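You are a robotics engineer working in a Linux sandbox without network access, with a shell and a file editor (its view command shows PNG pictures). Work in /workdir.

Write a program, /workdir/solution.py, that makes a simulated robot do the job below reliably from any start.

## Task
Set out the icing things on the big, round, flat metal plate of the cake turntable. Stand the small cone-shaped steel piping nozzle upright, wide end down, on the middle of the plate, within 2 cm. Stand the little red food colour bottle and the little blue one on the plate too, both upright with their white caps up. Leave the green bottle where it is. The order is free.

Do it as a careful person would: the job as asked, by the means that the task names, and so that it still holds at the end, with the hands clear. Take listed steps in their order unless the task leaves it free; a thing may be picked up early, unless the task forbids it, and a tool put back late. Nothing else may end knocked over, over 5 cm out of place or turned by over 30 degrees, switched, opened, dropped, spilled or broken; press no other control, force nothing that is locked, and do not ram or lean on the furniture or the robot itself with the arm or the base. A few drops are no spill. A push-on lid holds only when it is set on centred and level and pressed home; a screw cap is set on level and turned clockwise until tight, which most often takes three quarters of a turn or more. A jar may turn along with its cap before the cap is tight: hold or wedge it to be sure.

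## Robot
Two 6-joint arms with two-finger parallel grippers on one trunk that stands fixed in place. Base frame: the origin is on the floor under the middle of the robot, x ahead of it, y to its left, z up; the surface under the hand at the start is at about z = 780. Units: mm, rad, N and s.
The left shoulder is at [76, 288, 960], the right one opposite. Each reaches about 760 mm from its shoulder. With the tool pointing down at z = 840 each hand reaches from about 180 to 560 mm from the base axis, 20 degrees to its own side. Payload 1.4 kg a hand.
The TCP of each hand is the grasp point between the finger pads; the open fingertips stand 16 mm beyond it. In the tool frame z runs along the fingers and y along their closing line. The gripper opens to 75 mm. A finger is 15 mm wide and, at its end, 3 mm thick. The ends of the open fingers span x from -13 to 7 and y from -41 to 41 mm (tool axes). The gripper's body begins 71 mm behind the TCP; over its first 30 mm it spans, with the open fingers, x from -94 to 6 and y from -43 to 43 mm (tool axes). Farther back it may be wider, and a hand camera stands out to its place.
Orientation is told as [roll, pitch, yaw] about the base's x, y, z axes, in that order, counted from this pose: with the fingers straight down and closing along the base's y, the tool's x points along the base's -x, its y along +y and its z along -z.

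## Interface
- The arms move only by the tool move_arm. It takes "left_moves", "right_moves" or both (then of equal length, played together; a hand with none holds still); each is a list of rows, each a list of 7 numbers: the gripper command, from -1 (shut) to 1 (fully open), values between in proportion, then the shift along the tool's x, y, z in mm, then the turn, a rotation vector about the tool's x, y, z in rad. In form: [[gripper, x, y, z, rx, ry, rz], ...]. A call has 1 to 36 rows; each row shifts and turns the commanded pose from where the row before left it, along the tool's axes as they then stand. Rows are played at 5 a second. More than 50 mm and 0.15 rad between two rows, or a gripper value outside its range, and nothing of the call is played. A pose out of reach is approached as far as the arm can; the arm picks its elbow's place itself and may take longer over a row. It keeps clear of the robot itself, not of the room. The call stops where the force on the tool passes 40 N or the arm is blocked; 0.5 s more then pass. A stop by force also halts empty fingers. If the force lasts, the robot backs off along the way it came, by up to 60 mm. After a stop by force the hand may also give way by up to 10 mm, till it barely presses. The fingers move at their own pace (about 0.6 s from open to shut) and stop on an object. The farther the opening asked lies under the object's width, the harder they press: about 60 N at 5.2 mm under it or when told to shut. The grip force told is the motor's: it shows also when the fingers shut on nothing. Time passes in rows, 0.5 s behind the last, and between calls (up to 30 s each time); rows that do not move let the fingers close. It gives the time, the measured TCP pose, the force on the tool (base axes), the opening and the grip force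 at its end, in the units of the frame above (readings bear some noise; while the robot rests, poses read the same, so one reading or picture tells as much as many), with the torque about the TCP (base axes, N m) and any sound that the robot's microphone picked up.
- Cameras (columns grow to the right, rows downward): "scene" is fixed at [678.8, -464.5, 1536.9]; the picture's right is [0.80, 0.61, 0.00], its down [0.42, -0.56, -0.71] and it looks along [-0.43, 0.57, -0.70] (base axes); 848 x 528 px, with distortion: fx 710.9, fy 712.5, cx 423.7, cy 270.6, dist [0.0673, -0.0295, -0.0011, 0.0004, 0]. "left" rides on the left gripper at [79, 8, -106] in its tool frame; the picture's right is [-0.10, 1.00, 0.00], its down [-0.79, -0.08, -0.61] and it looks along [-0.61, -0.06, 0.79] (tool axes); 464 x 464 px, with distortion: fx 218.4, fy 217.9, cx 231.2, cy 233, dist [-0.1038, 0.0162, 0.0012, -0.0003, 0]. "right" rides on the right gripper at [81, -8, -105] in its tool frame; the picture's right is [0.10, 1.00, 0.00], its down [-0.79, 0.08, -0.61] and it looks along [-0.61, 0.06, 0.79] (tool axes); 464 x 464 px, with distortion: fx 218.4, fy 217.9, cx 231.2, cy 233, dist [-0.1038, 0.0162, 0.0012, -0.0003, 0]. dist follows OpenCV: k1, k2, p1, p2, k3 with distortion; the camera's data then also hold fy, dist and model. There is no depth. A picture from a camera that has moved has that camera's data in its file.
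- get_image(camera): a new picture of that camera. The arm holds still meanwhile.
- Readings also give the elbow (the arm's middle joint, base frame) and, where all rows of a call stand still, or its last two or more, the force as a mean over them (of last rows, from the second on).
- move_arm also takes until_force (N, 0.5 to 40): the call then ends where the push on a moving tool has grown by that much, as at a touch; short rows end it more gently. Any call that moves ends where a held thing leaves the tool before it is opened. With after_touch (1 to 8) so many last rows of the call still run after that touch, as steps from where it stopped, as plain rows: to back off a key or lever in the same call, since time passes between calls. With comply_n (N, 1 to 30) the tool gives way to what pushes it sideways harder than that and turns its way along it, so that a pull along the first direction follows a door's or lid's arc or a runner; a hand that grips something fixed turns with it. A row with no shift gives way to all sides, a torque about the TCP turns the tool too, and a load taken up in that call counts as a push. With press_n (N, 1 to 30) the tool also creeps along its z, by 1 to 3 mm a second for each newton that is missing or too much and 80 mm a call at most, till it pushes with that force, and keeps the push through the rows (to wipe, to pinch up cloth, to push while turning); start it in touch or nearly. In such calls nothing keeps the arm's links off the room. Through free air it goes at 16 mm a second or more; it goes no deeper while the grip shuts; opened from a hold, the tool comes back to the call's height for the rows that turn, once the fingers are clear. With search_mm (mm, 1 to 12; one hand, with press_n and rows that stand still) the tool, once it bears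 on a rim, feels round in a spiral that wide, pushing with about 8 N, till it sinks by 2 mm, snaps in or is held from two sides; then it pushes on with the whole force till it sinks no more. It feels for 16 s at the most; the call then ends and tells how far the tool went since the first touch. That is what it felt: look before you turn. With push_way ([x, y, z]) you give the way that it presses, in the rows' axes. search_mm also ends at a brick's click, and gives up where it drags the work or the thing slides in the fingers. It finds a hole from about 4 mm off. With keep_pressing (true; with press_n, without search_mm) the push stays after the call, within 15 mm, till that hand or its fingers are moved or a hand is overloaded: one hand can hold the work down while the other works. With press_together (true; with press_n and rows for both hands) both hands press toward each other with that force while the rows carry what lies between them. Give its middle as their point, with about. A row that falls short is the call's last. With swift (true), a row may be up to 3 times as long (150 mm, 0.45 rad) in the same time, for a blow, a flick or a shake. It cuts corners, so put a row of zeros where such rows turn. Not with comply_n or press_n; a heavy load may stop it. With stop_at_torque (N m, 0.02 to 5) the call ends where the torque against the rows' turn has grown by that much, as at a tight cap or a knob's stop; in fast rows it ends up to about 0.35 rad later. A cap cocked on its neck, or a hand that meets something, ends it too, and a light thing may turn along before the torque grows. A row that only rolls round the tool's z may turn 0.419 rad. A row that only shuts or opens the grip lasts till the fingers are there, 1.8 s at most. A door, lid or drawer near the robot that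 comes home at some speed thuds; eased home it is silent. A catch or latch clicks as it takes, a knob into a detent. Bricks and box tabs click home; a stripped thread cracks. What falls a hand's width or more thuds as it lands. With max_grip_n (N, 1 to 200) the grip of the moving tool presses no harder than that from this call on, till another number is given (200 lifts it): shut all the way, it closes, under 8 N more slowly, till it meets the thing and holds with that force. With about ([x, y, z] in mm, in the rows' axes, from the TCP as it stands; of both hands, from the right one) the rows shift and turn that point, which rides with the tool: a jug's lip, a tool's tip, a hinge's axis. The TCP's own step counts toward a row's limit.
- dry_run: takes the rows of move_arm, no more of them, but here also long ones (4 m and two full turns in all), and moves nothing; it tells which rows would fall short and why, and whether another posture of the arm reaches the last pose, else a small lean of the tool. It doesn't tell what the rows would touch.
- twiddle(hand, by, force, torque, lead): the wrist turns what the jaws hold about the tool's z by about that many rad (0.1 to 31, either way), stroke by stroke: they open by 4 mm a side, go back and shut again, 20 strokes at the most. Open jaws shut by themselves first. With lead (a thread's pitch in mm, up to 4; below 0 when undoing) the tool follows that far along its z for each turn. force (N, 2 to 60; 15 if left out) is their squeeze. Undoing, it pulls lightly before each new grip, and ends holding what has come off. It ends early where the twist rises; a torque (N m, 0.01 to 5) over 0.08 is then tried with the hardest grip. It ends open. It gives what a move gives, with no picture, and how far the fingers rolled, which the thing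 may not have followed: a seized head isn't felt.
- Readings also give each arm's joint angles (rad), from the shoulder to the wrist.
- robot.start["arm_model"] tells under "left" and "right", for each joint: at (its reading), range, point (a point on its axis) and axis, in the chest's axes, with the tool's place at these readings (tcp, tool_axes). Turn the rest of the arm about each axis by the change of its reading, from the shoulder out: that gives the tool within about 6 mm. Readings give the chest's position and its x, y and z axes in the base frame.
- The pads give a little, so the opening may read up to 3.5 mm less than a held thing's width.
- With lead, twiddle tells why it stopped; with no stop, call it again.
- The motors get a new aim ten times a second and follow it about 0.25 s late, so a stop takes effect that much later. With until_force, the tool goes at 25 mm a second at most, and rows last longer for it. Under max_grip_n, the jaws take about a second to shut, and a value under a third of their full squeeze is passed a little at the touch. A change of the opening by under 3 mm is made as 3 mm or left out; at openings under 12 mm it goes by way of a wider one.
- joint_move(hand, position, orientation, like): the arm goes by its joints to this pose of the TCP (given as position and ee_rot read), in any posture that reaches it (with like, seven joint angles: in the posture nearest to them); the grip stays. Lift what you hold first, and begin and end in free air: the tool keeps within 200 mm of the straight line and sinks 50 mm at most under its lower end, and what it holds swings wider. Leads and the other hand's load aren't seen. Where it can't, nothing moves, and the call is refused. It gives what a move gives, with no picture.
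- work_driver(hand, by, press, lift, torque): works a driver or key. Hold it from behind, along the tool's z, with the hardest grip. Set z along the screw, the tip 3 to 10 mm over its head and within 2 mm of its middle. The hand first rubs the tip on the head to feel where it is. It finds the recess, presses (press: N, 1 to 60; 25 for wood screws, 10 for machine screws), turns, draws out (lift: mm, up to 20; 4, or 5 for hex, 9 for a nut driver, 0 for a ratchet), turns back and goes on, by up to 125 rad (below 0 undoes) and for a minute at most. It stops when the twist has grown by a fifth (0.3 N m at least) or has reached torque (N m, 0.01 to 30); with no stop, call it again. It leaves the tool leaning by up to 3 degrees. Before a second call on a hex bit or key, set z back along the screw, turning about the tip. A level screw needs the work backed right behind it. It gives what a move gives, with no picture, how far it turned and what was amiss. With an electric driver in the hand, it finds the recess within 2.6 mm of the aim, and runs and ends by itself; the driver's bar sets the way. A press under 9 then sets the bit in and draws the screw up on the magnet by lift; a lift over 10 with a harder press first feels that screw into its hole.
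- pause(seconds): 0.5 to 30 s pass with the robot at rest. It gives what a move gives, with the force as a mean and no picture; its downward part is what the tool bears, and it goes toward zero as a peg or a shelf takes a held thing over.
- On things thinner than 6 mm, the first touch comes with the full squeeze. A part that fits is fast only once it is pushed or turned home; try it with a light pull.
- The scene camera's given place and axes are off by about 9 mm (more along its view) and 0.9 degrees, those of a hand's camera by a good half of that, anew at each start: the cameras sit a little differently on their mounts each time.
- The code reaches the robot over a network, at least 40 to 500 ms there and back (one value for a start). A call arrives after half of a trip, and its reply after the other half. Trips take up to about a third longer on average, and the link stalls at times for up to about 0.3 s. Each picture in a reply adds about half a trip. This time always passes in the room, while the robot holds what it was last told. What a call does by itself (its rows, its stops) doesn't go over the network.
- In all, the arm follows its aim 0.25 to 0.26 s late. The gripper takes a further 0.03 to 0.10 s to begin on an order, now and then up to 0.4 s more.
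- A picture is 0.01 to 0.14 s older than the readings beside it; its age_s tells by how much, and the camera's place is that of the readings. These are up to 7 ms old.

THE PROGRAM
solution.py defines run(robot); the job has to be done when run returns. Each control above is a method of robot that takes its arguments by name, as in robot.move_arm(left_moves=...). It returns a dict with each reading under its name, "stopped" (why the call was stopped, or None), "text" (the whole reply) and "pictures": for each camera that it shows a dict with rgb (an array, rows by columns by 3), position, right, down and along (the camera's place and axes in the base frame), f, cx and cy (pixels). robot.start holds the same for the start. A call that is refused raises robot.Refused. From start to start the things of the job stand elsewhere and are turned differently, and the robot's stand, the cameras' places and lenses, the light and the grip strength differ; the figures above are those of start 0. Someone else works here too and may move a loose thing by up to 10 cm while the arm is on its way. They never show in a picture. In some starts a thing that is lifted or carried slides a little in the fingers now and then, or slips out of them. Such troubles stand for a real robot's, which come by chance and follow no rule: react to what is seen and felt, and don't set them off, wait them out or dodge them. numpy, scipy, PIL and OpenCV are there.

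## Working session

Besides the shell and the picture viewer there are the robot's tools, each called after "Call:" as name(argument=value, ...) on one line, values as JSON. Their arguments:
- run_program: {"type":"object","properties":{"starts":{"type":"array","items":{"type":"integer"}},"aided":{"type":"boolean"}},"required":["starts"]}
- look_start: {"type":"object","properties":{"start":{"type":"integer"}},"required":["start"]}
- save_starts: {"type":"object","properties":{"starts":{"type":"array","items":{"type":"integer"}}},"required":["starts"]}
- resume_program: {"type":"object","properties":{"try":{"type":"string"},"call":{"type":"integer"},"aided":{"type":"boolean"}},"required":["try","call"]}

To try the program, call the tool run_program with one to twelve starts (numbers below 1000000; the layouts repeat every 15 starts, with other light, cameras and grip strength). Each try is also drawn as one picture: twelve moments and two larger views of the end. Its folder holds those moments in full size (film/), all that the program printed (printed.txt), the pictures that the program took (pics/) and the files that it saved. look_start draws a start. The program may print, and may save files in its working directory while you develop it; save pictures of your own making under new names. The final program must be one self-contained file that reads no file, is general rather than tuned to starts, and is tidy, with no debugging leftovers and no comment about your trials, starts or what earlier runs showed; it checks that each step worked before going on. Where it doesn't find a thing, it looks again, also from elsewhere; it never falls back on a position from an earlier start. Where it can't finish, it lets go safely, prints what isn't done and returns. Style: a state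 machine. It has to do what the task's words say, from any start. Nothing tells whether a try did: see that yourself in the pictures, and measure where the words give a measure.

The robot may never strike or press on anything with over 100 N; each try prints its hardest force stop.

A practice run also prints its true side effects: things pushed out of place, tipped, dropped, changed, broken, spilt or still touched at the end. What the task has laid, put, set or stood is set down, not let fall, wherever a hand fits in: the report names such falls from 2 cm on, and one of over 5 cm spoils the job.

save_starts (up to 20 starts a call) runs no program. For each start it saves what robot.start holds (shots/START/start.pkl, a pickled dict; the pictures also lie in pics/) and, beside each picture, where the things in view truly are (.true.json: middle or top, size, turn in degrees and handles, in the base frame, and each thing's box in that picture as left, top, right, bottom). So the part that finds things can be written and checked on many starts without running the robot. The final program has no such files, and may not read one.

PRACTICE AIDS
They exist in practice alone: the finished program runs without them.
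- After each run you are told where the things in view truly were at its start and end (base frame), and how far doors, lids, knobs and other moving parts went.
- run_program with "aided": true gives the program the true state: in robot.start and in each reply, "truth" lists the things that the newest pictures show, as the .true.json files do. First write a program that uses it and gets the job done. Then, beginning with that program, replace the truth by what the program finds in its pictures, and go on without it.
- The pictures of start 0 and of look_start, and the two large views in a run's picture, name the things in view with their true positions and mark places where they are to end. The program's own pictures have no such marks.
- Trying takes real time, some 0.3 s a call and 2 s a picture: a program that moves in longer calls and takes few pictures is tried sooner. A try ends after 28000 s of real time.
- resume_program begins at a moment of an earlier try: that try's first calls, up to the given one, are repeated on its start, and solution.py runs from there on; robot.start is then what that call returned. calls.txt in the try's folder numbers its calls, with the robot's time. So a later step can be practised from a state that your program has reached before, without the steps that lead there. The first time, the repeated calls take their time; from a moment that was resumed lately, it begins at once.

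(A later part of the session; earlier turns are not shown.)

```bash
cd /workdir; cat src/p2.py
```

```text
# ---------------------------------------------------------------- pictures

def camera_pose(picture):
    axes = np.stack([picture["right"], picture["down"], picture["along"]], axis=1)
    return Pose(picture["position"], Rotation.from_matrix(axes).as_matrix())


class View:
    """A picture with its lens, its edge directions and its colours."""

    def __init__(self, name, picture, reading):
        self.name, self.read_camera = name, camera_pose(picture)
        self.hand, self.reading = name if name in SIDES else None, reading
        if self.hand:
            self.q, self.gap = read_joints(reading, name), reading[name + "_finger_gap"]
            self.from_read_tool = tool_pose(name, self.q).inverse() @ self.read_camera
        self.focal = np.array([picture["f"], picture.get("fy", picture["f"])])
        self.centre = np.array([picture["cx"], picture["cy"]])
        self.dist = np.array(picture.get("dist", np.zeros(5)), float)

        self.rgb = cv2.GaussianBlur(np.asarray(picture["rgb"], np.float32), (0, 0), 0.7)
        self.size = np.array(self.rgb.shape[1::-1])
        self.free = np.ones(self.rgb.shape[:2], np.uint8)   # 0 where the hand hides the view
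        self.light = np.log(self.rgb.mean(axis=2) + 10)

        log = np.log(self.rgb + 20)
        du, dv = cv2.Sobel(log, cv2.CV_32F, 1, 0) / 8, cv2.Sobel(log, cv2.CV_32F, 0, 1) / 8
        uu, vv, uv = (cv2.GaussianBlur(dot(a, b), (0, 0), 0.7)
                      for a, b in ((du, du), (dv, dv), (du, dv)))
        energy = uu + vv + 0.025 ** 2
        self.edge_cos, self.edge_sin = (uu - vv) / energy, 2 * uv / energy

        red, green, blue = np.moveaxis(np.log(self.rgb + 8), 2, 0)
        warm, cool = red - green, blue - green
        self.colours = {"red": (warm > 0.75) & (red > 3.9),
                        "blue": (warm < 0) & (cool > -0.25) & (cool - warm > 0.1),
                        "green": (warm < 0) & (cool < -0.4)}

    def project(self, points):
        """Pixels of points that are given in the camera's axes."""
        flat = np.clip(points[..., :2] / np.maximum(points[..., 2:], 1e-3), -2, 2)
        x, y = flat[..., 0], flat[..., 1]
        k1, k2, p1, p2, k3 = self.dist
        r2 = x * x + y * y
        scale = 1 + r2 * (k1 + r2 * (k2 + r2 * k3))
        bent = np.stack([x * scale + 2 * p1 * x * y + p2 * (r2 + 2 * x * x),
                         y * scale + 2 * p2 * x * y + p1 * (r2 + 2 * y * y)], axis=-1)
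        return bent * self.focal + self.centre

    def rays(self, pixels):
        """Directions of pixels in the camera's axes."""
        flat = ((np.asarray(pixels, float) - self.centre) / self.focal).reshape(-1, 1, 2)
        flat = cv2.undistortPoints(flat, np.eye(3), self.dist).reshape(-1, 2)
        return np.c_[flat, np.ones(len(flat))]

    def sample(self, image, pixels):
        index = np.clip(np.rint(pixels), 0, self.size - 1).astype(int)
        return image[index[..., 1], index[..., 0]]

    def shows(self, pixels):
        inside = np.all((pixels > 2) & (pixels < self.size - 3), axis=-1)
        return inside & (self.sample(self.free, pixels) > 0)

    def mask_balls(self, camera, centres, radii, margin):
        centres = camera.inverse()(centres)
        for centre, pixel, radius in zip(centres, self.project(centres), radii):
            if centre[2] > 0.4 * length(centre):
                size = (radius + margin) * self.focal[0] / centre[2]
                cv2.circle(self.free, (int(pixel[0]), int(pixel[1])), int(size), 0, -1)

    def agreement(self, pixels, normals):
        """From 1 where the picture has an edge with this normal to -1 where one crosses it."""
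        nu, nv = normals[..., 0], normals[..., 1]
        return (self.sample(self.edge_cos, pixels) * (nu * nu - nv * nv)
                + self.sample(self.edge_sin, pixels) * 2 * nu * nv)

    def nearest_edges(self, pixels, normals, reach):
        """The best edge along each normal, and how far to trust it."""
        steps = np.arange(-reach - 1, reach + 1.1, 0.5)
        line = (pixels[:, None] + steps[:, None] * normals[:, None]).astype(np.float32)
        shades = cv2.remap(self.rgb, line[..., 0], line[..., 1], cv2.INTER_LINEAR,
                           borderMode=cv2.BORDER_REPLICATE)
        slope = length(shades[:, 2:] - shades[:, :-2])
        before, at, after, steps = slope[:, :-2], slope[:, 1:-1], slope[:, 2:], steps[2:-2]
        merit = (((at >= before) & (at >= after)) * np.sqrt(np.minimum(at, 30))
                 * np.exp(-0.5 * (steps / reach) ** 2))
        best = merit.argmax(axis=1)
        before, at, after, merit = (a[np.arange(len(best)), best]
                                    for a in (before, at, after, merit))
        offset = steps[best] + 0.25 * np.clip(
            (before - after) / (before - 2 * at + after - 1e-6), -1, 1)
        return pixels + offset[:, None] * normals, np.minimum(at / 8, 1) * (merit > 0)


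def silhouette(profile, eye, count):
    """Points and tangents round a convex round part, as seen from the eye, in its own axes."""
    points = np.concatenate([radius * ring(48) + height * UP for radius, height in profile])
    along = points.mean(axis=0) - eye
    across = np.linalg.svd(along[None])[2][1:]
    flat = (points - eye) @ across.T / np.maximum((points - eye) @ along / length(along), 1)[:, None]
    hull = cv2.convexHull(np.float32(1000 * flat), returnPoints=False)[:, 0]
    hull = np.append(hull, hull[0])
    way = np.r_[0, np.cumsum(length(np.diff(flat[hull], axis=0)))]

    def at(shares):
        return np.stack([np.interp(shares % 1 * way[-1], way, axis) for axis in points[hull].T], 1)

    shares = np.arange(count) / count
    return at(shares), at(shares + 0.005) - at(shares - 0.005)


def thing_outline(shape, eye):
    if len(shape.profiles) == 1:
        return silhouette(shape.profiles[0], eye, 36)
    body, cap = shape.profiles
    (low, low_way), (high, high_way) = silhouette(body, eye, 34), silhouette(cap, eye, 16)
    neck = cap[0][1]
    keep = np.r_[low[:, 2] < neck - 2, high[:, 2] > neck + 2]
    return np.r_[low, high][keep], np.r_[low_way, high_way][keep]


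def turntable_outline(eye):
    """The plate's two rims and the near side of the foot, from the axis at z = 0."""
    out = ring(72)
    tangents = np.cross(UP, out)
    near = out @ eye > PLATE_RADIUS + 20
    circles = [(PLATE_RADIUS, PLATE_Z, near | (eye[2] > PLATE_Z + 15)),
               (PLATE_RADIUS, PLATE_UNDERSIDE_Z, near & (np.arange(72) % 2 == 0)),
               (FOOT_RADIUS, TABLE_Z, near & (np.arange(72) % 2 == 0))]
    return (np.concatenate([radius * out[keep] + z * UP for radius, z, keep in circles]),
            np.concatenate([tangents[keep] for _, _, keep in circles]))


def fingers_outline(gap):
    points, tangents = [], []
    for side in (1, -1):
        corners = on_finger(FINGER_OUTLINE, side, gap)
        for start, end in zip(corners, corners[1:]):
            count = math.ceil(length(end - start) / 6)
            points += [start + (k + 0.5) / count * (end - start) for k in range(count)]
            tangents += [end - start] * count
    return np.array(points), np.array(tangents)


def hand_parts(gap):
    """Corners of convex parts that cover the hand, in tool axes."""
    sections = [grid((edge, 6), (0, thickness), (z,)) for z, edge, thickness in FINGER_SECTIONS]
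    return ([on_finger(np.r_[lower, upper], side, gap)
             for lower, upper in zip(sections, sections[1:]) for side in (1, -1)]
            + [grid((-94, 7), (-46, 46), (-101, -57)), grid((-74, -14), (-30, 30), (-150, -100))])


# ---------------------------------------------------------------- what is where

TURNTABLE, FINGERS = "turntable", "fingers"
JOINT_SLOTS = {"left": slice(0, 6), "right": slice(6, 12)}
CAMERA_SLOTS = {"left": slice(12, 18), "right": slice(18, 24), "scene": slice(24, 30)}
PLATE_SLOT = slice(30, 32)
JOINT_ERRORS = (0.012, 0.018, 0.016, 0.035, 0.025, 0.045)
JOINT_DRIFT = (0.004, 0.004, 0.004, 0.006, 0.006, 0.006)
HAND_CAMERA_ERRORS = (3, 3, 7, 0.006, 0.006, 0.006)
SCENE_CAMERA_ERRORS = (6, 6, 13, 0.011, 0.011, 0.011)
TRACK_SCORE, FIND_SCORE = 0.4, 0.45
FARTHEST_MOVE = 130
WORK_AREA = (np.array([200.0, -520.0]), np.array([900.0, 520.0]))


@dataclass
class Fit:
    """An outline laid on a picture, and the filter's state if it is accepted."""
    score: float
    x: np.ndarray
    P: np.ndarray


@dataclass
class Outline:
    """The points of an item's outline that a view shows, in the item's own axes."""
    points: np.ndarray
    pixels: np.ndarray
    normals: np.ndarray
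    share: float        # of the whole outline


class World:
    """Keeps track of the things, and of the errors of the joints and the cameras."""

    def __init__(self, start):
        self.nozzle = Thing("piping nozzle", NOZZLE, None, slice(32, 35))
        self.red = Thing("red bottle", BOTTLE, "red", slice(35, 38))
        self.blue = Thing("blue bottle", BOTTLE, "blue", slice(38, 41))
        self.green = Thing("green bottle", BOTTLE, "green", slice(41, 44))
        self.things = [self.red, self.blue, self.green, self.nozzle]
        self.plate_known = False
        self.x = np.zeros(44)
        self.P = np.diag(np.square(np.r_[JOINT_ERRORS * 2, HAND_CAMERA_ERRORS * 2,
                                         SCENE_CAMERA_ERRORS, np.ones(14)]))
        self.mounts = {hand: read_pose(start, hand).inverse() @ camera_pose(start["pictures"][hand])
                       for hand in SIDES}
        self.last_q = {hand: read_joints(start, hand) for hand in SIDES}
        self.finger_fits = dict.fromkeys(SIDES, 0)

    # ---- poses

    @property
    def plate(self):
        """The middle of the plate's top."""
        return np.r_[self.x[PLATE_SLOT], PLATE_Z]

    def joint_errors(self, hand):
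        return self.x[JOINT_SLOTS[hand]]

    def joints(self, hand, reading):
        """The true joint angles at a reading."""
        return read_joints(reading, hand) + self.joint_errors(hand)

    def pose_of(self, thing, x=None):
        """The pose of a thing's base; in tool axes while it is held."""
        a, b, angle = (self.x if x is None else x)[thing.slot]
        if thing.posture == "held":
            return Pose((a, 0, b), rot_y(angle))
        if thing.posture == "lying":
            return Pose((a, b, thing.floor + thing.shape.radius),
                        rot_z(angle) @ rot_y(math.pi / 2 + thing.shape.droop))
        return Pose((a, b, thing.floor))

    def balls_of(self, thing):
        return thing.shape.balls_at(self.pose_of(thing))

    def resting(self):
        return [thing for thing in self.things if thing.posture in ("standing", "lying")]

    def camera(self, view, x):
        """Where the camera of a view truly was, and its tool, if it rides on one."""
        error = x[CAMERA_SLOTS[view.name]]
        error = Pose(error[:3], rot_x(error[3]) @ rot_y(error[4]) @ rot_z(error[5]))
        if not view.hand:
            return view.read_camera @ error, None
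        seat = tool_pose(view.hand, view.q + x[JOINT_SLOTS[view.hand]]) @ view.from_read_tool
        return seat @ error, seat @ self.mounts[view.hand].inverse()

    def _frames(self, view, item, x):
        """The poses of an item and of the camera that sees it."""
        camera, tool = self.camera(view, x)
        if item is FINGERS:
            return tool, camera
        if item is TURNTABLE:
            return Pose(np.r_[x[PLATE_SLOT], 0]), camera
        pose = self.pose_of(item, x)
        return (tool @ pose if item.posture == "held" else pose), camera

    def _pixels(self, view, item, points, x):
        pose, camera = self._frames(view, item, x)
        return view.project((camera.inverse() @ pose)(points))

    # ---- the filter

    def _with(self, slot, values, spread):
        """The filter's state with the numbers of one slot set afresh."""
        x, P = self.x.copy(), self.P.copy()
        x[slot], P[slot, :], P[:, slot] = values, 0, 0
        P[slot, slot] = np.diag(np.square(spread))
        return x, P

    def put(self, thing, pose, floor):
        """Note that a thing was stood down at this pose."""
        thing.posture, thing.floor, thing.hand, thing.sightings = "standing", floor, None, 1
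        self.x, self.P = self._with(thing.slot, (pose.p[0], pose.p[1], 0), (4, 4, 1))

    def hold(self, thing, hand, tool):
        """Note that the hand has shut on a thing, with its tool at this pose."""
        held = tool.inverse() @ self.pose_of(thing)
        thing.posture, thing.hand = "held", hand
        angle = math.atan2(held.R[0, 2], held.R[2, 2])
        self.x, self.P = self._with(thing.slot, (held.p[0], held.p[2], angle), (1, 1, 0.02))

    def lose(self, thing, last_place):
        thing.posture, thing.hand, thing.sightings, thing.last_place = None, None, 0, last_place

    def _accept(self, fit):
        self.x, self.P = fit.x, fit.P

    def hidden(self, item, points, eye):
        """Which points the plate or another thing hides from the eye."""
        sight = eye - points
        hidden = np.zeros(len(points), bool)
        if self.plate_known or item is TURNTABLE:
            for z in (PLATE_UNDERSIDE_Z, PLATE_Z):
                share = (z - points[:, 2]) / (sight[:, 2] + 1e-9)
                over = length((points + share[:, None] * sight)[:, :2] - self.x[PLATE_SLOT])
                hidden |= (share > 0.02) & (share < 1) & (over < PLATE_RADIUS + 2)
        for other in self.resting():
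            if other is not item:
                centres, radii = self.balls_of(other)
                offsets = centres[:, None] - points
                share = dot(offsets, sight) / dot(sight, sight)
                missed = length(offsets - share[..., None] * sight)
                hidden |= np.any((share > 0) & (share < 1) & (missed < radii[:, None]), axis=0)
        return hidden

    def _outline(self, view, item, x):
        pose, camera = self._frames(view, item, x)
        eye = pose.inverse()(camera.p)
        if item is FINGERS:
            points, tangents = fingers_outline(view.gap)
        elif item is TURNTABLE:
            points, tangents = turntable_outline(eye)
        else:
            points, tangents = thing_outline(item.shape, eye)
        into_camera = camera.inverse() @ pose
        pixels = view.project(into_camera(points))
        way = view.project(into_camera(points + 0.01 * tangents)) - pixels
        normals = way[:, ::-1] * (1, -1) / (length(way)[:, None] + 1e-12)
        keep = np.ones(len(points), bool)
        if item is not FINGERS:
            keep = view.shows(pixels) & (into_camera(points)[:, 2] > 40)
            if item is TURNTABLE or item.posture != "held":
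                keep &= ~self.hidden(item, pose(points), camera.p)
            else:
                x, y, _ = self.pose_of(item, x)(points).T
                keep |= (x > 4) | (np.abs(y) < view.gap / 2 - 1)
        return Outline(points[keep], pixels[keep], normals[keep], keep.mean() if len(keep) else 0)

    def _slopes(self, view, item, points, x):
        """How the pixels of the points move with each number of the filter."""
        slots = [CAMERA_SLOTS[view.name]] + ([JOINT_SLOTS[view.hand]] if view.hand else [])
        if item is not FINGERS:
            slots.append(PLATE_SLOT if item is TURNTABLE else item.slot)
        pixels = self._pixels(view, item, points, x)
        slopes = np.zeros((len(points), 2, len(x)))
        for index in np.r_[tuple(slots)]:
            nudged = x.copy()
            nudged[index] += 1e-4
            slopes[..., index] = (self._pixels(view, item, points, nudged) - pixels) / 1e-4
        return slopes

    def _search(self, view, item, x, P):
        """The state, among the likely ones, that lays the item's outline best on edges."""
        outline = self._outline(view, item, x)
        if len(outline.points) < 8:
            return x
        slopes = self._slopes(view, item, outline.points, x)
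        root = np.linalg.cholesky(P + 1e-12 * np.eye(len(x)))
        across = np.einsum("nc,nci->ni", outline.normals, slopes) @ root
        _, sizes, modes = np.linalg.svd(across, full_matrices=False)
        sizes = sizes[:4] / math.sqrt(len(across))
        counts = np.minimum(np.round(3 * sizes / 0.9), (16, 16, 5, 2)).astype(int)
        sigmas = grid(*(np.linspace(-3, 3, 2 * n + 1) * (n > 0) for n in counts))
        sigmas = sigmas[length(sigmas) < 3.6]
        changes = sigmas @ (root @ modes[:4].T).T
        pixels = outline.pixels + (changes @ slopes.reshape(-1, len(x)).T).reshape(len(changes), -1, 2)
        scores = (view.agreement(pixels, outline.normals)
                  * (item is FINGERS or view.shows(pixels))).mean(axis=1)
        return x + changes[np.argmax(scores - 0.005 * dot(sigmas, sigmas))]

    def _fit(self, view, item, prior, P):
        """Lay the item's outline on the picture: an iterated update of the filter."""
        x = self._search(view, item, prior, P)
        for reach in (4, 3, 2, 2):
            outline = self._outline(view, item, x)
            if len(outline.points) < 10:
                return Fit(0, prior, P)
            edges, trust = view.nearest_edges(outline.pixels, outline.normals, reach)
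            misses = dot(edges - outline.pixels, outline.normals)
            H = np.einsum("nc,nci->ni", outline.normals, self._slopes(view, item, outline.points, x))
            weights = trust / (1 + (2.5 * misses / reach) ** 2) / (0.5 ** 2 * max(1, len(H) / 20))
            gain = P @ H.T @ np.linalg.inv(H @ P @ H.T + np.diag(1 / (weights + 1e-6)))
            x = prior + gain @ (misses + H @ (x - prior))
        after = P - gain @ H @ P
        return Fit(self._score(view, item, x), x, (after + after.T) / 2)

    def _score(self, view, item, x):
        """How well the picture bears out that the item is where the state has it, up to 1."""
        outline = self._outline(view, item, x)
        if len(outline.points) < 10:
            return 0
        score = view.agreement(outline.pixels, outline.normals).mean()
        if item is FINGERS or item is TURNTABLE:
            return score
        return score * self._likeness(view, item, x)

    def _likeness(self, view, thing, x):
        """Whether a bottle has its colour, but not on its cap; whether the nozzle has no bottle's colour."""
        pose, camera = self._frames(view, thing, x)

        def share(masks, heights, radius):
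            points = np.array(heights)[:, None] * UP + radius * heading(azimuth(pose.inverse()(camera.p)))
            pixels = self._pixels(view, thing, points, x)
            if thing.posture != "held":
                pixels = pixels[view.shows(pixels) & ~self.hidden(thing, pose(points), camera.p)]
            return max(view.sample(mask, pixels).mean() for mask in masks) if len(pixels) else 0

        if not thing.colour:
            return 1 - share(view.colours.values(), (6, 12, 18, 24), 0)
        mask = [view.colours[thing.colour]]
        return min(1, 1.6 * share(mask, (4, 8, 33, 36, 39, 42), 10)) * (1 - share(mask, (60, 64, 68), 0))

    # ---- taking in a picture

    def update(self, view):
        """Take in a picture, and tell which things it showed."""
        if view.hand:
            self._update_hand(view)
        self._mask_arms(view)
        seen = set()
        for thing in self.things:
            if thing.posture == "held":
                if thing.hand == view.hand and self._track_held(view, thing):
                    seen.add(thing)
                self._mask_held(view, thing)
        self._update_plate(view)
        if not self.plate_known:
            return seen
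        seen |= {thing for thing in self.resting() if self._track(view, thing)}
        for thing in self.things:
            if thing not in seen and thing.posture != "held":
                missed = self._should_show(view, thing)
                if self._find(view, thing, anywhere=missed or not thing.sightings):
                    seen.add(thing)
                elif missed and thing.sightings:
                    thing.sightings = 0
                elif missed:
                    self.lose(thing, self.pose_of(thing).p)
        for thing in seen:
            thing.sightings += 1
        return seen

    def _update_hand(self, view):
        """The joints' errors change with the posture; the fingers tell how the camera sits."""
        hand, slot = view.hand, JOINT_SLOTS[view.hand]
        travel = min(length(view.q - self.last_q[hand]), 1.5)
        self.P[slot, slot] += np.diag(np.square(JOINT_DRIFT)) * (0.1 + travel)
        self.last_q[hand] = view.q
        if self.finger_fits[hand] < 3 and view.gap > 70:
            fit = self._fit(view, FINGERS, self.x, self.P)
            if fit.score > 0.5:
                self._accept(fit)
                self.finger_fits[hand] += 1

    def _mask_arms(self, view):
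        camera, _ = self.camera(view, self.x)
        for hand in SIDES:
            gap = view.reading[hand + "_finger_gap"]
            if hand == view.hand:
                for part in hand_parts(gap):
                    corners = np.int32(np.rint(self._pixels(view, FINGERS, part, self.x)))
                    cv2.fillConvexPoly(view.free, cv2.convexHull(corners), 0)
                continue
            view.mask_balls(camera, *arm_balls(hand, self.joints(hand, view.reading), gap), margin=8)
        view.free = cv2.erode(view.free, np.ones((5, 5), np.uint8))

    def _mask_held(self, view, thing):
        tool = tool_pose(thing.hand, self.joints(thing.hand, view.reading))
        view.mask_balls(self.camera(view, self.x)[0], *thing.shape.balls_at(tool @ self.pose_of(thing)), margin=4)

    def _update_plate(self, view):
        fit = self._fit(view, TURNTABLE, self.x, self.P) if self.plate_known else self._find_plate(view)
        if fit.score > 0.5:
            self._accept(fit)
            self.plate_known = True

    def _take(self, fit, least):
        if fit.score > least:
            self._accept(fit)
        return fit.score > least

    def _track(self, view, thing):
        """Look for a thing where it is thought to be."""
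        return (self._outline(view, thing, self.x).share > 0.4
                and self._take(self._fit(view, thing, self.x, self.P), TRACK_SCORE))

    def _track_held(self, view, thing):
        firm, slid = (self._fit(view, thing, self.x, P) for P in (self.P, self._loosened(thing)))
        return self._take(slid if slid.score > firm.score + 0.12 else firm, TRACK_SCORE)

    def _loosened(self, thing):
        """The filter's spread if a held thing has slid, or has swung round the pads."""
        pose = self.pose_of(thing)
        along, arm = pose.R[:, 2], pose.p - PAD
        ways = np.array([(6 * along[0], 6 * along[2], 0), (1.5 * along[2], -1.5 * along[0], 0),
                         (0.15 * arm[2], -0.15 * arm[0], 0.15)])
        P = self.P.copy()
        P[thing.slot, thing.slot] += ways.T @ ways
        return P

    def _should_show(self, view, thing):
        """Whether a picture must have shown a thing, if it is where it is thought to be."""
        if thing.posture is None or not view.hand:
            return False
        pose, camera = self._frames(view, thing, self.x)
        return length(pose.p - camera.p) < 380 and self._outline(view, thing, self.x).share > 0.75

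    def _find(self, view, thing, anywhere):
        """Look for a thing all over a picture, or as far as someone may have moved it."""
        before, place = (thing.posture, thing.floor), self.x[thing.slot][:2]
        finds = [(fit.score, "standing", floor, fit)
                 for floor in (TABLE_Z, PLATE_Z) for fit in self._find_standing(view, thing, floor)
                 if anywhere or fit.score > FIND_SCORE + 0.15
                 and 15 < length(fit.x[thing.slot][:2] - place) < FARTHEST_MOVE]
        score, posture, floor, fit = max(finds, key=lambda find: find[0], default=(0, 0, 0, 0))
        if score < FIND_SCORE:
            thing.posture, thing.floor = before
            return False
        thing.posture, thing.floor, thing.sightings = posture, floor, 0
        self._accept(fit)
        return True

    def _find_plate(self, view):
        camera, _ = self.camera(view, self.x)
        spots = grid(*(np.arange(low + 100, high - 100, 4) for low, high in zip(*WORK_AREA)), (PLATE_Z,))
        rim = spots[:, None] + PLATE_RADIUS * ring(40)
        pixels = view.project(camera.inverse()(rim))
        way = np.roll(pixels, 1, axis=1) - np.roll(pixels, -1, axis=1)
        normals = way[..., ::-1] * (1, -1) / (length(way)[..., None] + 1e-9)
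        scores = (view.agreement(pixels, normals) * view.shows(pixels)).mean(axis=1)
        fits = []
        for _ in range(3):
            spot = spots[scores.argmax()]
            scores[length(spots - spot) < 40] = -1
            fit = self._fit(view, TURNTABLE, *self._with(PLATE_SLOT, spot[:2], (20, 20)))
            if self._outline(view, TURNTABLE, fit.x).share > 0.4:
                fits.append(fit)
        return max(fits, key=lambda fit: fit.score, default=Fit(0, self.x, self.P))

    def _blobs(self, view, thing):
        """Pixels that may show a bottle's body or the nozzle's hole, the likeliest first."""
        if thing.colour:
            mask = cv2.morphologyEx(np.uint8(view.colours[thing.colour]) * view.free,
                                    cv2.MORPH_CLOSE, np.ones((3, 3), np.uint8))
            _, _, stats, middles = cv2.connectedComponentsWithStats(mask)
            areas = stats[1:, cv2.CC_STAT_AREA]
            return middles[1:][np.argsort(-areas)][:np.sum(areas > 15)]
        dark = cv2.morphologyEx(view.light, cv2.MORPH_BLACKHAT,
                                cv2.getStructuringElement(cv2.MORPH_ELLIPSE, (11, 11)))
        dark = cv2.GaussianBlur(dark, (0, 0), 1) * view.free
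        rows, columns = np.nonzero((dark == cv2.dilate(dark, np.ones((7, 7)))) & (dark > 0.15))
        return np.c_[columns, rows][np.argsort(-dark[rows, columns])]

    def _may_rest_at(self, spot, floor):
        radius = length(spot[:2] - self.x[PLATE_SLOT])
        if floor == PLATE_Z:
            return radius < PLATE_RADIUS
        return (FOOT_RADIUS < radius < 480 and np.all(spot[:2] > WORK_AREA[0])
                and np.all(spot[:2] < WORK_AREA[1]))

    def _find_standing(self, view, thing, floor):
        thing.posture, thing.floor = "standing", floor
        camera, _ = self.camera(view, self.x)
        blobs = self._blobs(view, thing)
        rays = view.rays(blobs) @ camera.R.T if len(blobs) else np.empty((0, 3))
        rays = rays[rays[:, 2] < -0.05]
        z = floor + (28 if thing.colour else thing.shape.height)
        spots = camera.p + rays * (z - camera.p[2]) / rays[:, 2:]
        spots = [spot for spot in spots if z < camera.p[2] and self._may_rest_at(spot, floor)]
        fits = []
        for spot in spots[:25]:
            spread = (10 if thing.colour else 3) * max(1, length(spot - camera.p) / 900)
            fit = self._fit(view, thing, *self._with(thing.slot, (*spot[:2], 0), (spread, spread, 1)))
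            if self._outline(view, thing, fit.x).share > 0.5:
                if not thing.colour:
                    fit.score *= min(1, 0.4 + self._hole_contrast(view, fit.x))
                fits.append(fit)
        return fits

    def _hole_contrast(self, view, x):
        """How much darker the standing nozzle's open tip is than its wall."""
        tip = 0.9 * ring(8) + (NOZZLE.height - 0.5) * UP
        wall = np.array([24, 28, 32])[:, None] * UP
        tip, wall = (view.sample(view.light, self._pixels(view, self.nozzle, points, x))
                     for points in (tip, wall))
        return np.median(wall) - tip.min()
```

```bash
cd /workdir; cat src/p3.py
```

```text
# ---------------------------------------------------------------- clearance

BEAM_LOW, BEAM_HIGH = np.array([-200.0, -430.0, 700.0]), np.array([170.0, 430.0, 862.0])
TURNTABLE_DISCS = ((PLATE_RADIUS, PLATE_UNDERSIDE_Z, PLATE_Z), (FOOT_RADIUS, TABLE_Z, TABLE_Z + 14),
                   (60, TABLE_Z, TABLE_Z + 30), (35, TABLE_Z, PLATE_UNDERSIDE_Z))
WANTED_SLACK = np.array([0.1, 0.1, 0.25, 0.1, 0.1, 0.1])
OVER_THINGS_Z = TABLE_Z + BOTTLE.height


def parked(hand):
    """The joint angles at which an arm waits, out of the other's way and facing the work."""
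    side = SIDES[hand]
    return joint_angles(hand, Pose((280, 400 * side, 1010), tool_axes(-0.6 * side, 0.35)))


def box_distance(*beyond):
    """Signed distance to a box, from how far points lie beyond its faces along each axis."""
    beyond = np.stack(beyond, axis=-1)
    return length(np.maximum(beyond, 0)) + np.minimum(beyond.max(axis=-1), 0)


class Room:
    """What an arm has to keep clear of: table, turntable, robot and resting things."""

    def __init__(self, world, hand, without=None, extra=()):
        self.hand, self.plate, self.errors = hand, world.plate, world.joint_errors(hand)
        other = OTHER_HAND[hand]
        centres, radii = arm_balls(other, parked(other), FULL_GAP)
        balls = [(centres[:9], radii[:9] + 10), (tool_pose(other, parked(other))([(-20, 0, -70)]), [130])]
        balls += [world.balls_of(thing) for thing in world.resting() if thing is not without]
        balls += extra
        self.centres, self.radii = (np.concatenate(part) for part in zip(*balls))
        self.groups = np.cumsum([0] + [len(radii) for _, radii in balls[:-1]])

    def clearances(self, centres, radii, table=TABLE_Z):
        """How far these balls keep from each obstacle; the table comes first."""
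        out, z = length(centres[:, :2] - self.plate[:2]), centres[:, 2]
        discs = [box_distance(out - radius, np.maximum(low - z, z - high))
                 for radius, low, high in TURNTABLE_DISCS]
        beam = box_distance(*np.maximum(BEAM_LOW - centres, centres - BEAM_HIGH).T)
        fixed = np.array([z - table, discs[0], np.min(discs[1:], axis=0), beam]) - radii
        apart = cdist(self.centres, centres) - radii
        return np.r_[fixed.min(axis=1), np.minimum.reduceat(apart.min(axis=1) - self.radii, self.groups)]

    def arm_clearances(self, q, gap, load=None, table=TABLE_Z):
        """The same for the arm, with a load of balls in tool axes."""
        centres, radii = arm_balls(self.hand, q, gap)
        if load:
            centres, radii = np.r_[centres, tool_pose(self.hand, q)(load[0])], np.r_[radii, load[1]]
        return self.clearances(centres, radii, table)

    def slack(self, q):
        """How far each joint is from the end of its range; the elbow's ends at full stretch."""
        return np.minimum(q - self.errors - JOINT_LOW, JOINT_HIGH - q + self.errors)

    def cost(self, pose, gap, load=None, least=4):
        """How awkward and how tight it is to have the tool at this pose."""
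        q = joint_angles(self.hand, pose)
        if q is None or self.slack(q).min() < 0.05:
            return math.inf
        clearances = self.arm_clearances(q, gap, load)
        if clearances.min() < least:
            return math.inf
        tightness = np.exp(-clearances / 7)
        return (3 * tightness[0] + 10 * tightness[1:].sum() + 3 * np.exp(-self.slack(q) / WANTED_SLACK).sum()
                + 0.15 * q[5] ** 2 + 0.5 * (q[4] - math.pi / 2) ** 2)

    def moved(self, q, shift):
        """Joint angles with the tool shifted; it leans outward where the arm is at its end."""
        pose, swing = tool_pose(self.hand, q), rot_z(-SIDES[self.hand] * q[0])
        for lean in np.arange(0, 0.8, 0.04):
            moved = joint_angles(self.hand, Pose(pose.p + shift, swing @ rot_y(-lean) @ swing.T @ pose.R))
            if moved is not None and self.slack(moved).min() > 0.02:
                return moved
        return None

    def ladder(self, q, gap, load):
        """Joint angles that lead up step by step, and round the plate's rim where it is in the way."""
        rungs, clearances = [q], self.arm_clearances(q, gap, load)
        while len(rungs) < 16:
            out = heading(azimuth(tool_pose(self.hand, rungs[-1]).p - self.plate))
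            for margin, shift in itertools.product((14, 9, 5), (15 * UP, 8 * UP + 10 * out, 10 * out)):
                rung = self.moved(rungs[-1], shift)
                if rung is not None:
                    there = self.arm_clearances(rung, gap, load)
                    if np.all(there > np.minimum(margin, clearances - 0.5)):
                        break
            else:
                break
            rungs.append(rung)
            clearances = there
        return rungs

    def route(self, start, goal, gap, load=None):
        """Two lists of joint angles to go through: up and across above all things, then down."""
        def is_clear(q):
            return self.arm_clearances(q, gap, load, table=OVER_THINGS_Z).min() > margin

        up, down = self.ladder(start, gap, load), self.ladder(goal, gap, load)
        for margin, detour in itertools.product((24, 12), ([], [parked(self.hand)])):
            ends = [[k for k, q in enumerate(rungs) if is_clear(q)][::2] for rungs in (up, down)]
            for i, j in sorted(itertools.product(*ends), key=sum):
                across = [up[i], *detour, down[j]]
                if all(is_clear(q) for a, b in zip(across, across[1:])
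                       for q in between(self.hand, a, b, 15, 0.08)):
                    return up[1:i] + across, down[:j][::-1]
        return None


def between(hand, a, b, shift, turn):
    """Joint angles on the straight way from a to b, with the tool's steps about this small."""
    poses = [tool_pose(hand, q) for q in np.linspace(a, b, 5)]
    count = 4 * max(max(length(p.p - n.p) / shift, length(p.turn_to(n)) / turn)
                    for p, n in zip(poses, poses[1:]))
    return list(np.linspace(a, b, max(1, math.ceil(count)) + 1)[1:])


# ---------------------------------------------------------------- planning

PITCHES = np.arange(-0.8, 1.21, 0.1)
YAWS = np.arange(60) * 2 * np.pi / 60
STAND_OFF = 45.0                    # from where the hand comes in along its fingers
OVER_PLACE = 20.0                   # from where a thing is lowered
BOTTLE_RING = 68.0
SIGHT = np.array([-0.42, 0.0, 0.91])


@dataclass
class Grip:
    hand: str
    held: Pose          # of the thing's base, in tool axes
    width: float
    opening: float
    spin: float = 0.0   # of the hand round the thing's axis, when it takes it


@dataclass
class Place:
    offset: np.ndarray  # from the middle of the plate's top
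    yaw: float


class Planner:
    def __init__(self, world):
        self.world = world

    def taking_pose(self, thing, grip):
        return self.world.pose_of(thing) @ Pose((0, 0, 0), rot_z(grip.spin)) @ grip.held.inverse()

    def setting_pose(self, place, held):
        return Pose(self.world.plate + place.offset, rot_z(place.yaw)) @ held.inverse()

    def first_lift(self, thing):
        """How far a thing may be lifted straight up."""
        centres, radii = self.world.balls_of(thing)
        near_rim = length(centres[:, :2] - self.world.plate[:2]) < PLATE_RADIUS + radii + 6
        if thing.floor == PLATE_Z or not near_rim.any():
            return 14
        return min(14, (PLATE_UNDERSIDE_Z - np.max((centres[:, 2] + radii)[near_rim])) * 0.6)

    def goals(self, thing):
        """Where a thing may end, from the middle of the plate's top."""
        return [np.zeros(3)] if thing is self.world.nozzle else BOTTLE_RING * ring(12)

    def stopovers(self):
        """Where a thing may be stood to be taken anew."""
        on_table = [210 * out + (TABLE_Z - PLATE_Z) * UP for out in ring(12) if out[0] < -0.4]
        return list(90 * ring(8)) + [spot for spot in on_table if self.world.plate[0] + spot[0] > 320]

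    def best_move(self, thing, offsets):
        """The cost, the grip and the place with which a thing is best brought to one of these."""
        best = math.inf, None, None
        takings = [self._best_spin(thing, *hold) for hold in self._holds(thing)]
        for taking, grip in sorted(takings, key=lambda option: option[0]):
            if taking + 2 >= best[0]:
                break
            setting, place = self.best_place(thing, grip, offsets, best[0] - taking)
            if place and self._has_routes(thing, grip, place):
                best = taking + setting, grip, place
        return best

    def best_place(self, thing, grip, offsets, bound=math.inf):
        """The cost and the place, among these, where a thing in this grip is best stood down."""
        best, emptied = (bound, None), Room(self.world, grip.hand, without=thing)
        for offset in offsets:
            stood = thing.shape.balls_at(Pose(self.world.plate + offset))
            apart = emptied.clearances(*stood)[3:].min()
            if apart < 25:
                continue
            room = Room(self.world, grip.hand, without=thing, extra=[stood])
            for yaw in YAWS[::2]:
                pose = self.setting_pose(Place(offset, yaw), grip.held)
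                if 20 / apart + room.cost(pose, grip.opening) < best[0]:
                    cost = 20 / apart + max(self._way_in_cost(room, pose, grip.opening),
                                            emptied.cost(pose.shifted(OVER_PLACE * UP), grip.width))
                    if cost < best[0]:
                        best = cost, Place(offset, yaw)
        return best

    def _holds(self, thing):
        """The ways in which a thing may sit in a hand, each with how little it is liked."""
        for hand, (rank, (height, width, openings)), pitch in itertools.product(
                SIDES, enumerate(thing.shape.grips), PITCHES):
            axes = tool_axes(0, pitch)
            held = Pose(height * UP - axes @ PAD, axes).inverse()
            yield 0.7 * rank + (pitch - 0.35) ** 2, hand, held, width, openings

    def _best_spin(self, thing, dislike, hand, held, width, openings):
        """The cost and the grip with which a thing is best taken into this hold."""
        best, room = (math.inf, None), Room(self.world, hand)
        for opening in openings:
            for spin in YAWS:
                grip = Grip(hand, held, width, opening, spin)
                pose = self.taking_pose(thing, grip)
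                if room.cost(pose, opening) < best[0]:
                    camera = pose.backed_off(STAND_OFF / 2)(CAMERA_PLACE)
                    unseen = self.world.hidden(thing, self.world.balls_of(thing)[0], camera).mean()
                    cost = self._way_in_cost(room, pose, opening) + 2 * unseen
                    if cost < best[0]:
                        best = cost, grip
            if best[0] < 4:
                break
        return best[0] + dislike, best[1]

    @staticmethod
    def _way_in_cost(room, pose, opening):
        """Of coming up to a pose with open fingers, or of leaving it."""
        return max(room.cost(pose.backed_off(way), opening) for way in (0, STAND_OFF / 2, STAND_OFF))

    def _has_routes(self, thing, grip, place):
        hand, taking = grip.hand, self.taking_pose(thing, grip)
        before, lifted, over = (joint_angles(hand, pose) for pose in (
            taking.backed_off(STAND_OFF), taking.shifted(self.first_lift(thing) * UP),
            self.setting_pose(place, grip.held).shifted(OVER_PLACE * UP)))
        return (lifted is not None
                and Room(self.world, hand).route(parked(hand), before, grip.opening)
                and Room(self.world, hand, without=thing).route(
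                    lifted, over, grip.width, thing.shape.balls_at(grip.held)))

    def viewpoints(self, target, hands=SIDES):
        """Hands and joint angles from which a camera has a clear look at a point, the best first."""
        options = []
        for hand in hands:
            room = Room(self.world, hand)
            for yaw, pitch, distance in grid(YAWS[::4], (-0.2, 0.1, 0.4, 0.7), (270, 330, 400)):
                axes = tool_axes(yaw, pitch)
                pose = Pose(target - axes @ (CAMERA_PLACE + distance * SIGHT), axes)
                cost = room.cost(pose, FULL_GAP, least=30)
                if cost < math.inf and not self.world.hidden(None, target[None], pose(CAMERA_PLACE))[0]:
                    q = joint_angles(hand, pose)
                    if room.arm_clearances(q, FULL_GAP, table=OVER_THINGS_Z).min() > 30:
                        options.append((cost + distance / 200 + (pitch - 0.3) ** 2, hand, q))
        return [(hand, q) for _, hand, q in sorted(options, key=lambda option: option[0])]
```

```bash
cd /workdir; cat src/p4.py; cat src/devlog.py
```

```text
# ---------------------------------------------------------------- moving

GRIP_FORCE = 20
FRICTION = np.array([4, 0, 8, 7, 6, 6]) * 1e-3
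FRICTION_BY_REACH = np.array([0, 0.026, 0, 0, 0, 0]) * 1e-3


class Blocked(Exception):
    """An arm didn't get where it was sent."""


class Arms:
    """Moves the arms to true poses, making up for the joints' errors and their lag."""

    def __init__(self, robot, world):
        self.robot, self.world, self.reading = robot, world, robot.start
        self.aims = {hand: read_joints(robot.start, hand) for hand in SIDES}
        self.openings = dict.fromkeys(SIDES, FULL_GAP)

    def joints(self, hand):
        return self.world.joints(hand, self.reading)

    def tool(self, hand):
        return tool_pose(hand, self.joints(hand))

    def gap(self, hand):
        return self.reading[hand + "_finger_gap"]

    def look(self, camera):
        """Take a picture, and tell which things it showed."""
        picture = self.robot.get_image(camera=camera)["pictures"][camera]
        return self.world.update(View(camera, picture, self.reading))

    def _play(self, hand, aims, **options):
        """Aim the arm at these joint angles, one a row. Tells why it stopped, if it did."""
        fingers = 2 * self.openings[hand] / FULL_GAP - 1
        for first in range(0, len(aims), 36):
            part = aims[first:first + 36]
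            poses = [tool_pose(hand, q) for q in [self.aims[hand], *part]]
            rows = [[fingers, *map(float, (b.p - a.p) @ a.R), *map(float, a.turn_to(b))]
                    for a, b in zip(poses, poses[1:])]
            self.reading = self.robot.move_arm(**{hand + "_moves": rows}, **options)
            if self.reading["stopped"]:
                self.aims[hand] = read_joints(self.reading, hand)
                return self.reading["stopped"]
            self.aims[hand] = part[-1]
        return None

    def _run(self, hand, path, **options):
        """Run through true joint angles, aiming each joint as far ahead as its friction holds it back."""
        aims, last = [self.aims[hand]], read_joints(self.reading, hand)
        lead = aims[0] - last
        for q in path - self.world.joint_errors(hand):
            reach = length((tool_pose(hand, q).p - arm_base(hand))[:2])
            friction = FRICTION + FRICTION_BY_REACH * reach
            way = np.sign(q - last) * (np.abs(q - last) > 0.002)
            lead = np.where(way, way * np.clip(way * lead, friction, 2.5 * friction), lead)
            last = np.where(way, q, last)
            aims += between(hand, aims[-1], q + lead, 45, 0.14)
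        return self._play(hand, aims[1:], **options)

    def set_fingers(self, hand, opening):
        self.openings[hand] = opening
        self._play(hand, [self.aims[hand]] * 2, max_grip_n=GRIP_FORCE)

    def relax(self, hand):
        """Aim the arm at where it is, so that it presses on nothing."""
        self._play(hand, between(hand, self.aims[hand], read_joints(self.reading, hand), 45, 0.14))

    def follow(self, hand, vias, step=28):
        """Go through these joint angles."""
        path = [self.joints(hand)]
        for q in vias:
            path += between(hand, path[-1], q, step, 0.1)
        stopped = self._run(hand, np.array(path))
        if stopped or length(self.tool(hand).p - tool_pose(hand, path[-1]).p) > 25:
            raise Blocked(stopped or "the arm fell short")

    def slide(self, hand, pose, step=8, **options):
        """Go straight to a pose. Tells why the arm stopped, if it did."""
        path = [joint_angles(hand, p) for p in self.tool(hand).steps_to(pose, step, 0.06)]
        if any(q is None for q in path):
            raise Blocked("out of reach")
        return self._run(hand, np.array(path), **options)

    def miss(self, hand, pose):
        """How far the tool is from a pose; height counts half."""
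        tool = self.tool(hand)
        return max(length((tool.p - pose.p) * (1, 1, 0.5)), 50 * length(tool.turn_to(pose)))

    def settle(self, hand, pose, tolerance):
        """Go straight to a pose, and correct until the tool is there."""
        for _ in range(6):
            if self.miss(hand, pose) < tolerance:
                return
            stopped = self.slide(hand, pose)
            if stopped:
                raise Blocked(stopped)
        if self.miss(hand, pose) > tolerance + 5:
            raise Blocked("the arm fell short")


# ---------------------------------------------------------------- the job

class State(Enum):
    SURVEY = auto()
    CHOOSE = auto()
    APPROACH = auto()
    ALIGN = auto()
    GRASP = auto()
    CARRY = auto()
    SET_DOWN = auto()
    RELEASE = auto()
    CHECK = auto()
    RECOVER = auto()
    FINISH = auto()
    DONE = auto()


class Task:
    """Each state is a method of the same name that returns the next state."""

    def __init__(self, robot):
        self.robot, self.world = robot, World(robot.start)
        self.arms, self.planner = Arms(robot, self.world), Planner(self.world)
        self.wanted = [self.world.nozzle, self.world.red, self.world.blue]
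        self.thing = self.grip = self.place = None
        self.searches = 0

    def run(self):
        for camera in ("scene", *SIDES):
            self.world.update(View(camera, self.robot.start["pictures"][camera], self.robot.start))
        state = State.SURVEY
        for step in itertools.count():
            if state is State.DONE:
                return
            if step > 70:
                state = State.FINISH
            try:
                state = getattr(self, state.name.lower())()
            except (Blocked, self.robot.Refused) as trouble:
                print(f"{state.name}: {trouble}")
                state = State.DONE if state is State.FINISH else State.RECOVER

    # ---- helpers

    def in_place(self, thing):
        if thing.posture != "standing" or thing.floor != PLATE_Z:
            return False
        off_centre = length(self.world.pose_of(thing).p - self.world.plate)
        return off_centre < 10 if thing is self.world.nozzle else 35 < off_centre < 80

    def load(self, hand):
        if self.thing and self.thing.hand == hand:
            return self.thing.shape.balls_at(self.world.pose_of(self.thing))
        return None

    def route(self, hand, goal):
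        gap = max(self.arms.gap(hand), self.arms.openings[hand])
        route = goal is not None and Room(self.world, hand).route(
            self.arms.joints(hand), goal, gap, self.load(hand))
        if not route:
            raise Blocked("no clear way")
        return route

    def travel(self, hand, goal):
        across, down = self.route(hand, goal)
        self.arms.follow(hand, across + down)

    def park(self, hand):
        if length(self.arms.joints(hand) - parked(hand)) > 0.2:
            self.travel(hand, parked(hand))

    def inspect(self, target):
        """Look at a point from near by."""
        for hand, q in self.planner.viewpoints(target)[:5]:
            self.park(OTHER_HAND[hand])
            try:
                self.travel(hand, q)
            except Blocked:
                continue
            return self.arms.look(hand)
        return set()

    def watch(self, hand):
        """Look again until the thing is seen to stay where it is."""
        for _ in range(4):
            if self.thing not in self.arms.look(hand) or self.thing.sightings > 1:
                return

    def is_held(self):
        return abs(self.arms.gap(self.grip.hand) - self.grip.width) < 6.5

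    # ---- states

    def survey(self):
        world = self.world
        doubtful = [thing for thing in self.wanted if thing.sightings < 2]
        if not doubtful or self.searches > 16:
            return State.CHOOSE
        self.searches += 1
        glimpsed = [thing for thing in doubtful if thing.posture]
        if glimpsed and self.searches % 3:
            target = world.pose_of(glimpsed[0])(20 * UP)
        else:
            angle = (2.9, -2.2, -1.2, 2.2, -0.4)[self.searches % 5]
            target = world.plate + 190 * heading(angle) + (TABLE_Z + 20 - PLATE_Z) * UP
        self.inspect(target)
        return State.SURVEY

    def choose(self):
        todo = [thing for thing in self.wanted if not self.in_place(thing)]
        if not todo:
            return State.CHECK
        for relay in (False, True):
            for thing in todo:
                if thing.posture:
                    offsets = self.planner.stopovers() if relay else self.planner.goals(thing)
                    _, self.grip, self.place = self.planner.best_move(thing, offsets)
                    if self.grip:
                        self.thing = thing
                        return State.APPROACH
        return State.FINISH

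    def has_moved(self, planned, limit):
        return (not self.thing.sightings
                or length(self.planner.taking_pose(self.thing, self.grip).p - planned.p) > limit)

    def approach(self):
        hand, planned = self.grip.hand, self.planner.taking_pose(self.thing, self.grip)
        self.park(OTHER_HAND[hand])
        across, _ = self.route(hand, joint_angles(hand, planned.backed_off(STAND_OFF)))
        self.arms.follow(hand, across)
        self.arms.look(hand)
        if self.has_moved(planned, 15):
            self.watch(hand)
            return State.SURVEY
        self.arms.openings[hand] = self.grip.opening
        self.travel(hand, joint_angles(hand, self.planner.taking_pose(self.thing, self.grip).backed_off(STAND_OFF)))
        return State.ALIGN

    def align(self):
        hand = self.grip.hand
        for way, tolerance in ((STAND_OFF, 3), (0, 1.8), (0, 1.8), (0, 1.8)):
            planned = self.planner.taking_pose(self.thing, self.grip)
            if way == 0 and self.arms.miss(hand, planned) > 20:
                self.arms.settle(hand, planned.backed_off(20), 3)
            self.arms.settle(hand, planned.backed_off(way), tolerance)
            self.arms.look(hand)
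            if self.has_moved(planned, 10):
                self.arms.settle(hand, planned.backed_off(STAND_OFF), 4)
                self.watch(hand)
                return State.SURVEY
            if way == 0 and self.arms.miss(hand, self.planner.taking_pose(self.thing, self.grip)) < 2.5:
                break
        return State.GRASP

    def grasp(self):
        hand, thing = self.grip.hand, self.thing
        self.arms.set_fingers(hand, 0)
        if not self.is_held():
            print(f"missed the {thing.name}")
            return State.RECOVER
        lift = self.planner.first_lift(thing)
        self.world.hold(thing, hand, self.arms.tool(hand))
        self.arms.settle(hand, self.arms.tool(hand).shifted(lift * UP), min(3, lift / 3))
        return State.CARRY

    def setting_pose(self):
        return self.planner.setting_pose(self.place, self.world.pose_of(self.thing))

    def carry(self):
        hand = self.grip.hand
        across, _ = self.route(hand, joint_angles(hand, self.setting_pose().shifted(OVER_PLACE * UP)))
        self.arms.follow(hand, across, step=20)
        if not self.is_held():
            return State.RECOVER
        return State.SET_DOWN

    def set_down(self):
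        hand = self.grip.hand
        self.arms.settle(hand, self.setting_pose().shifted(OVER_PLACE * UP), 4)
        self.arms.look(hand)
        self.arms.settle(hand, self.setting_pose().shifted(10 * UP), 3)
        if not self.is_held():
            return State.RECOVER
        pose = self.setting_pose()
        for depth in (2, 5, 5, 5):
            height = self.arms.tool(hand).p[2]
            self.arms.slide(hand, pose.shifted(-depth * UP), step=3)
            if self.arms.tool(hand).p[2] < pose.p[2] - 3 or self.arms.tool(hand).p[2] > height - 1 and depth > 2:
                break
        self.arms.relax(hand)
        return State.RELEASE

    def release(self):
        hand, thing = self.grip.hand, self.thing
        tool = self.arms.tool(hand)
        self.world.put(thing, tool @ self.world.pose_of(thing), PLATE_Z + self.place.offset[2])
        self.arms.set_fingers(hand, self.grip.opening)
        self.arms.settle(hand, tool.backed_off(STAND_OFF), 4)
        self.arms.look(hand)
        return State.SURVEY

    def check(self):
        for hand in SIDES:
            self.park(hand)
        self.arms.look("scene")
        return State.FINISH if all(map(self.in_place, self.wanted)) else State.SURVEY

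    def recover(self):
        hand = self.grip.hand
        self.arms.look(hand)
        self.arms.look("scene")
        return State.FINISH

    def finish(self):
        for hand in SIDES:
            self.park(hand)
        for thing in self.wanted:
            if not self.in_place(thing):
                print(f"not done: the {thing.name} doesn't stand in its place")
        return State.DONE


def run(robot):
    Task(robot).run()

# ======== DEV WRAPPER (not part of the final program)
_run = run
def run(robot):
    import pickle, time, traceback
    np.set_printoptions(suppress=True, linewidth=200, precision=1)
    LOG = [('start', None, robot.start)]
    RT = {}
    F = open('dev.txt', 'w')
    def say(*a): print(*a, file=F, flush=True)
    def tz(r):
        th = t.thing
        if not th or th.posture != 'held': return ''
        T = [x for x in r.get('truth') or [] if x['name'] == ('piping nozzle' if not th.colour else 'food colour bottle')]
        if not T: return ''
        b = min(T, key=lambda x: length(np.array(r[th.hand + '_position']) - x['centre']))
        return f"T{np.array(b['centre'])} {b.get('tilt')}"
    class R:
        Refused = robot.Refused; start = robot.start
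        def __getattr__(self, n):
            def call(**k):
                t1 = time.time(); r = getattr(robot, n)(**k); RT[n + k.get('camera', '')] = RT.get(n + k.get('camera', ''), 0) + time.time() - t1; LOG.append((n, k, r)); i = len(LOG) - 1
                if n == 'move_arm':
                    h = 'left' if 'left_moves' in k else 'right'; rows = k[h + '_moves']
                    say(f"  #{i} t{r['clock']:.0f} {h[0]} rows{len(rows)} g{rows[0][0]:.2f} {({a: b for a, b in k.items() if 'moves' not in a}) or ''} pos{np.array(r[h+'_position'])} F{np.array(r[h+'_force'])} gap{r[h+'_finger_gap']} gf{r[h+'_gripper_force']}", ('STOP ' + str(r['stopped'])) if r['stopped'] else '', [str(a) + str(b) for a, b in r.items() if 'sound' in a or 'hear' in a] or '', tz(r))
                return r
            return call
    t = Task(R()); w = t.world
    def truth_of(th):
        T = LOG[-1][2].get('truth') or []
        T = [x for x in T if x['name'] == ('piping nozzle' if not th.colour else 'food colour bottle')]
        if not T or not th.posture: return ''
        P = w.pose_of(th)
        if th.posture == 'held': P = t.arms.tool(th.hand) @ P
        c = P(th.shape.height / 2 * UP); b = min(T, key=lambda x: length(c - x['centre']))
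        return f" err{c - b['centre']} tilt{b.get('tilt')}" if length(c - b['centre']) < 60 else ' err?'
    up = w.update; acc = w._accept; sc = []
    def accept(fit): sc.append(round(float(fit.score), 2)); acc(fit)
    w._accept = accept
    def update(view):
        sc.clear(); t0 = time.time(); seen = up(view)
        T = [x for x in (LOG[-1][2].get('truth') or []) if x['name'] == 'cake turntable plate']
        say(f"  #{len(LOG)-1} LOOK {view.name} {time.time()-t0:.1f}s {sc} plate{w.plate[:2]}" + (f" err{w.plate[:2]-T[0]['centre'][:2]}" if T else ''), *[f"| {th.name[:3]}{'+' if th in seen else '-'}{th.sightings} {th.posture and th.posture[:2]} " + (f"{w.x[th.slot]*(1,1,57.3)}" if th.posture else '') + (truth_of(th) if th in seen else '') for th in w.things if th in seen or not th.posture or th is t.thing])
        LOG.append(('world', (w.x.copy(), w.P.copy(), [(th.posture, th.floor, th.hand, th.sightings) for th in w.things], {h: a.copy() for h, a in t.arms.aims.items()}), None)); WS.append((len(LOG) - 2, LOG.pop()))
        return seen
    WS = []
    w.update = update
    play = t.arms._play; AIMS = []
    def _play(hand, aims, **o):
        a0 = t.arms.aims[hand].copy(); q0 = read_joints(t.arms.reading, hand); s = play(hand, aims, **o)
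        AIMS.append((len(LOG) - 1, hand, a0, q0, np.array(aims), read_joints(t.arms.reading, hand), s)); return s
    t.arms._play = _play
    run_ = t.arms._run
    def _run_(hand, path, **o):
        s = run_(hand, path, **o); say(f"       miss {t.arms.tool(hand).p - tool_pose(hand, path[-1]).p} lag {np.round((t.arms.aims[hand]-read_joints(t.arms.reading, hand))*1000)}"); return s
    t.arms._run = _run_
    seq = []
    for s in State:
        n = s.name.lower()
        if hasattr(t, n):
            def f(fn=getattr(t, n), n=n):
                say(n.upper(), t.thing.name if t.thing else ''); seq.append(n[:3]); r = fn()
                if n == 'choose' and t.grip:
                    g = t.grip; R_ = g.held.R
                    say(f"  plan {t.thing.name} {g.hand} h{g.held.inverse()(PAD)[2]:.0f} op{g.opening} pitch {(math.atan2(R_[0,2],R_[2,2])+2*math.pi)%(2*math.pi)-math.pi:.2f} spin {np.degrees(g.spin):.0f} -> {t.place.offset} yaw {np.degrees(t.place.yaw):.0f}")
                return r
            setattr(t, n, f)
    t0 = time.time()
    try: t.run()
    except Exception: say(traceback.format_exc()); print(traceback.format_exc()[-600:])
    print('states', len(seq), 'calls', len(LOG), 'pics', len(WS), 'real', round(time.time() - t0), {k: round(v) for k, v in RT.items()})
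    pickle.dump(dict(log=LOG, worlds=WS, aims=AIMS), open('log.pkl', 'wb'))
```

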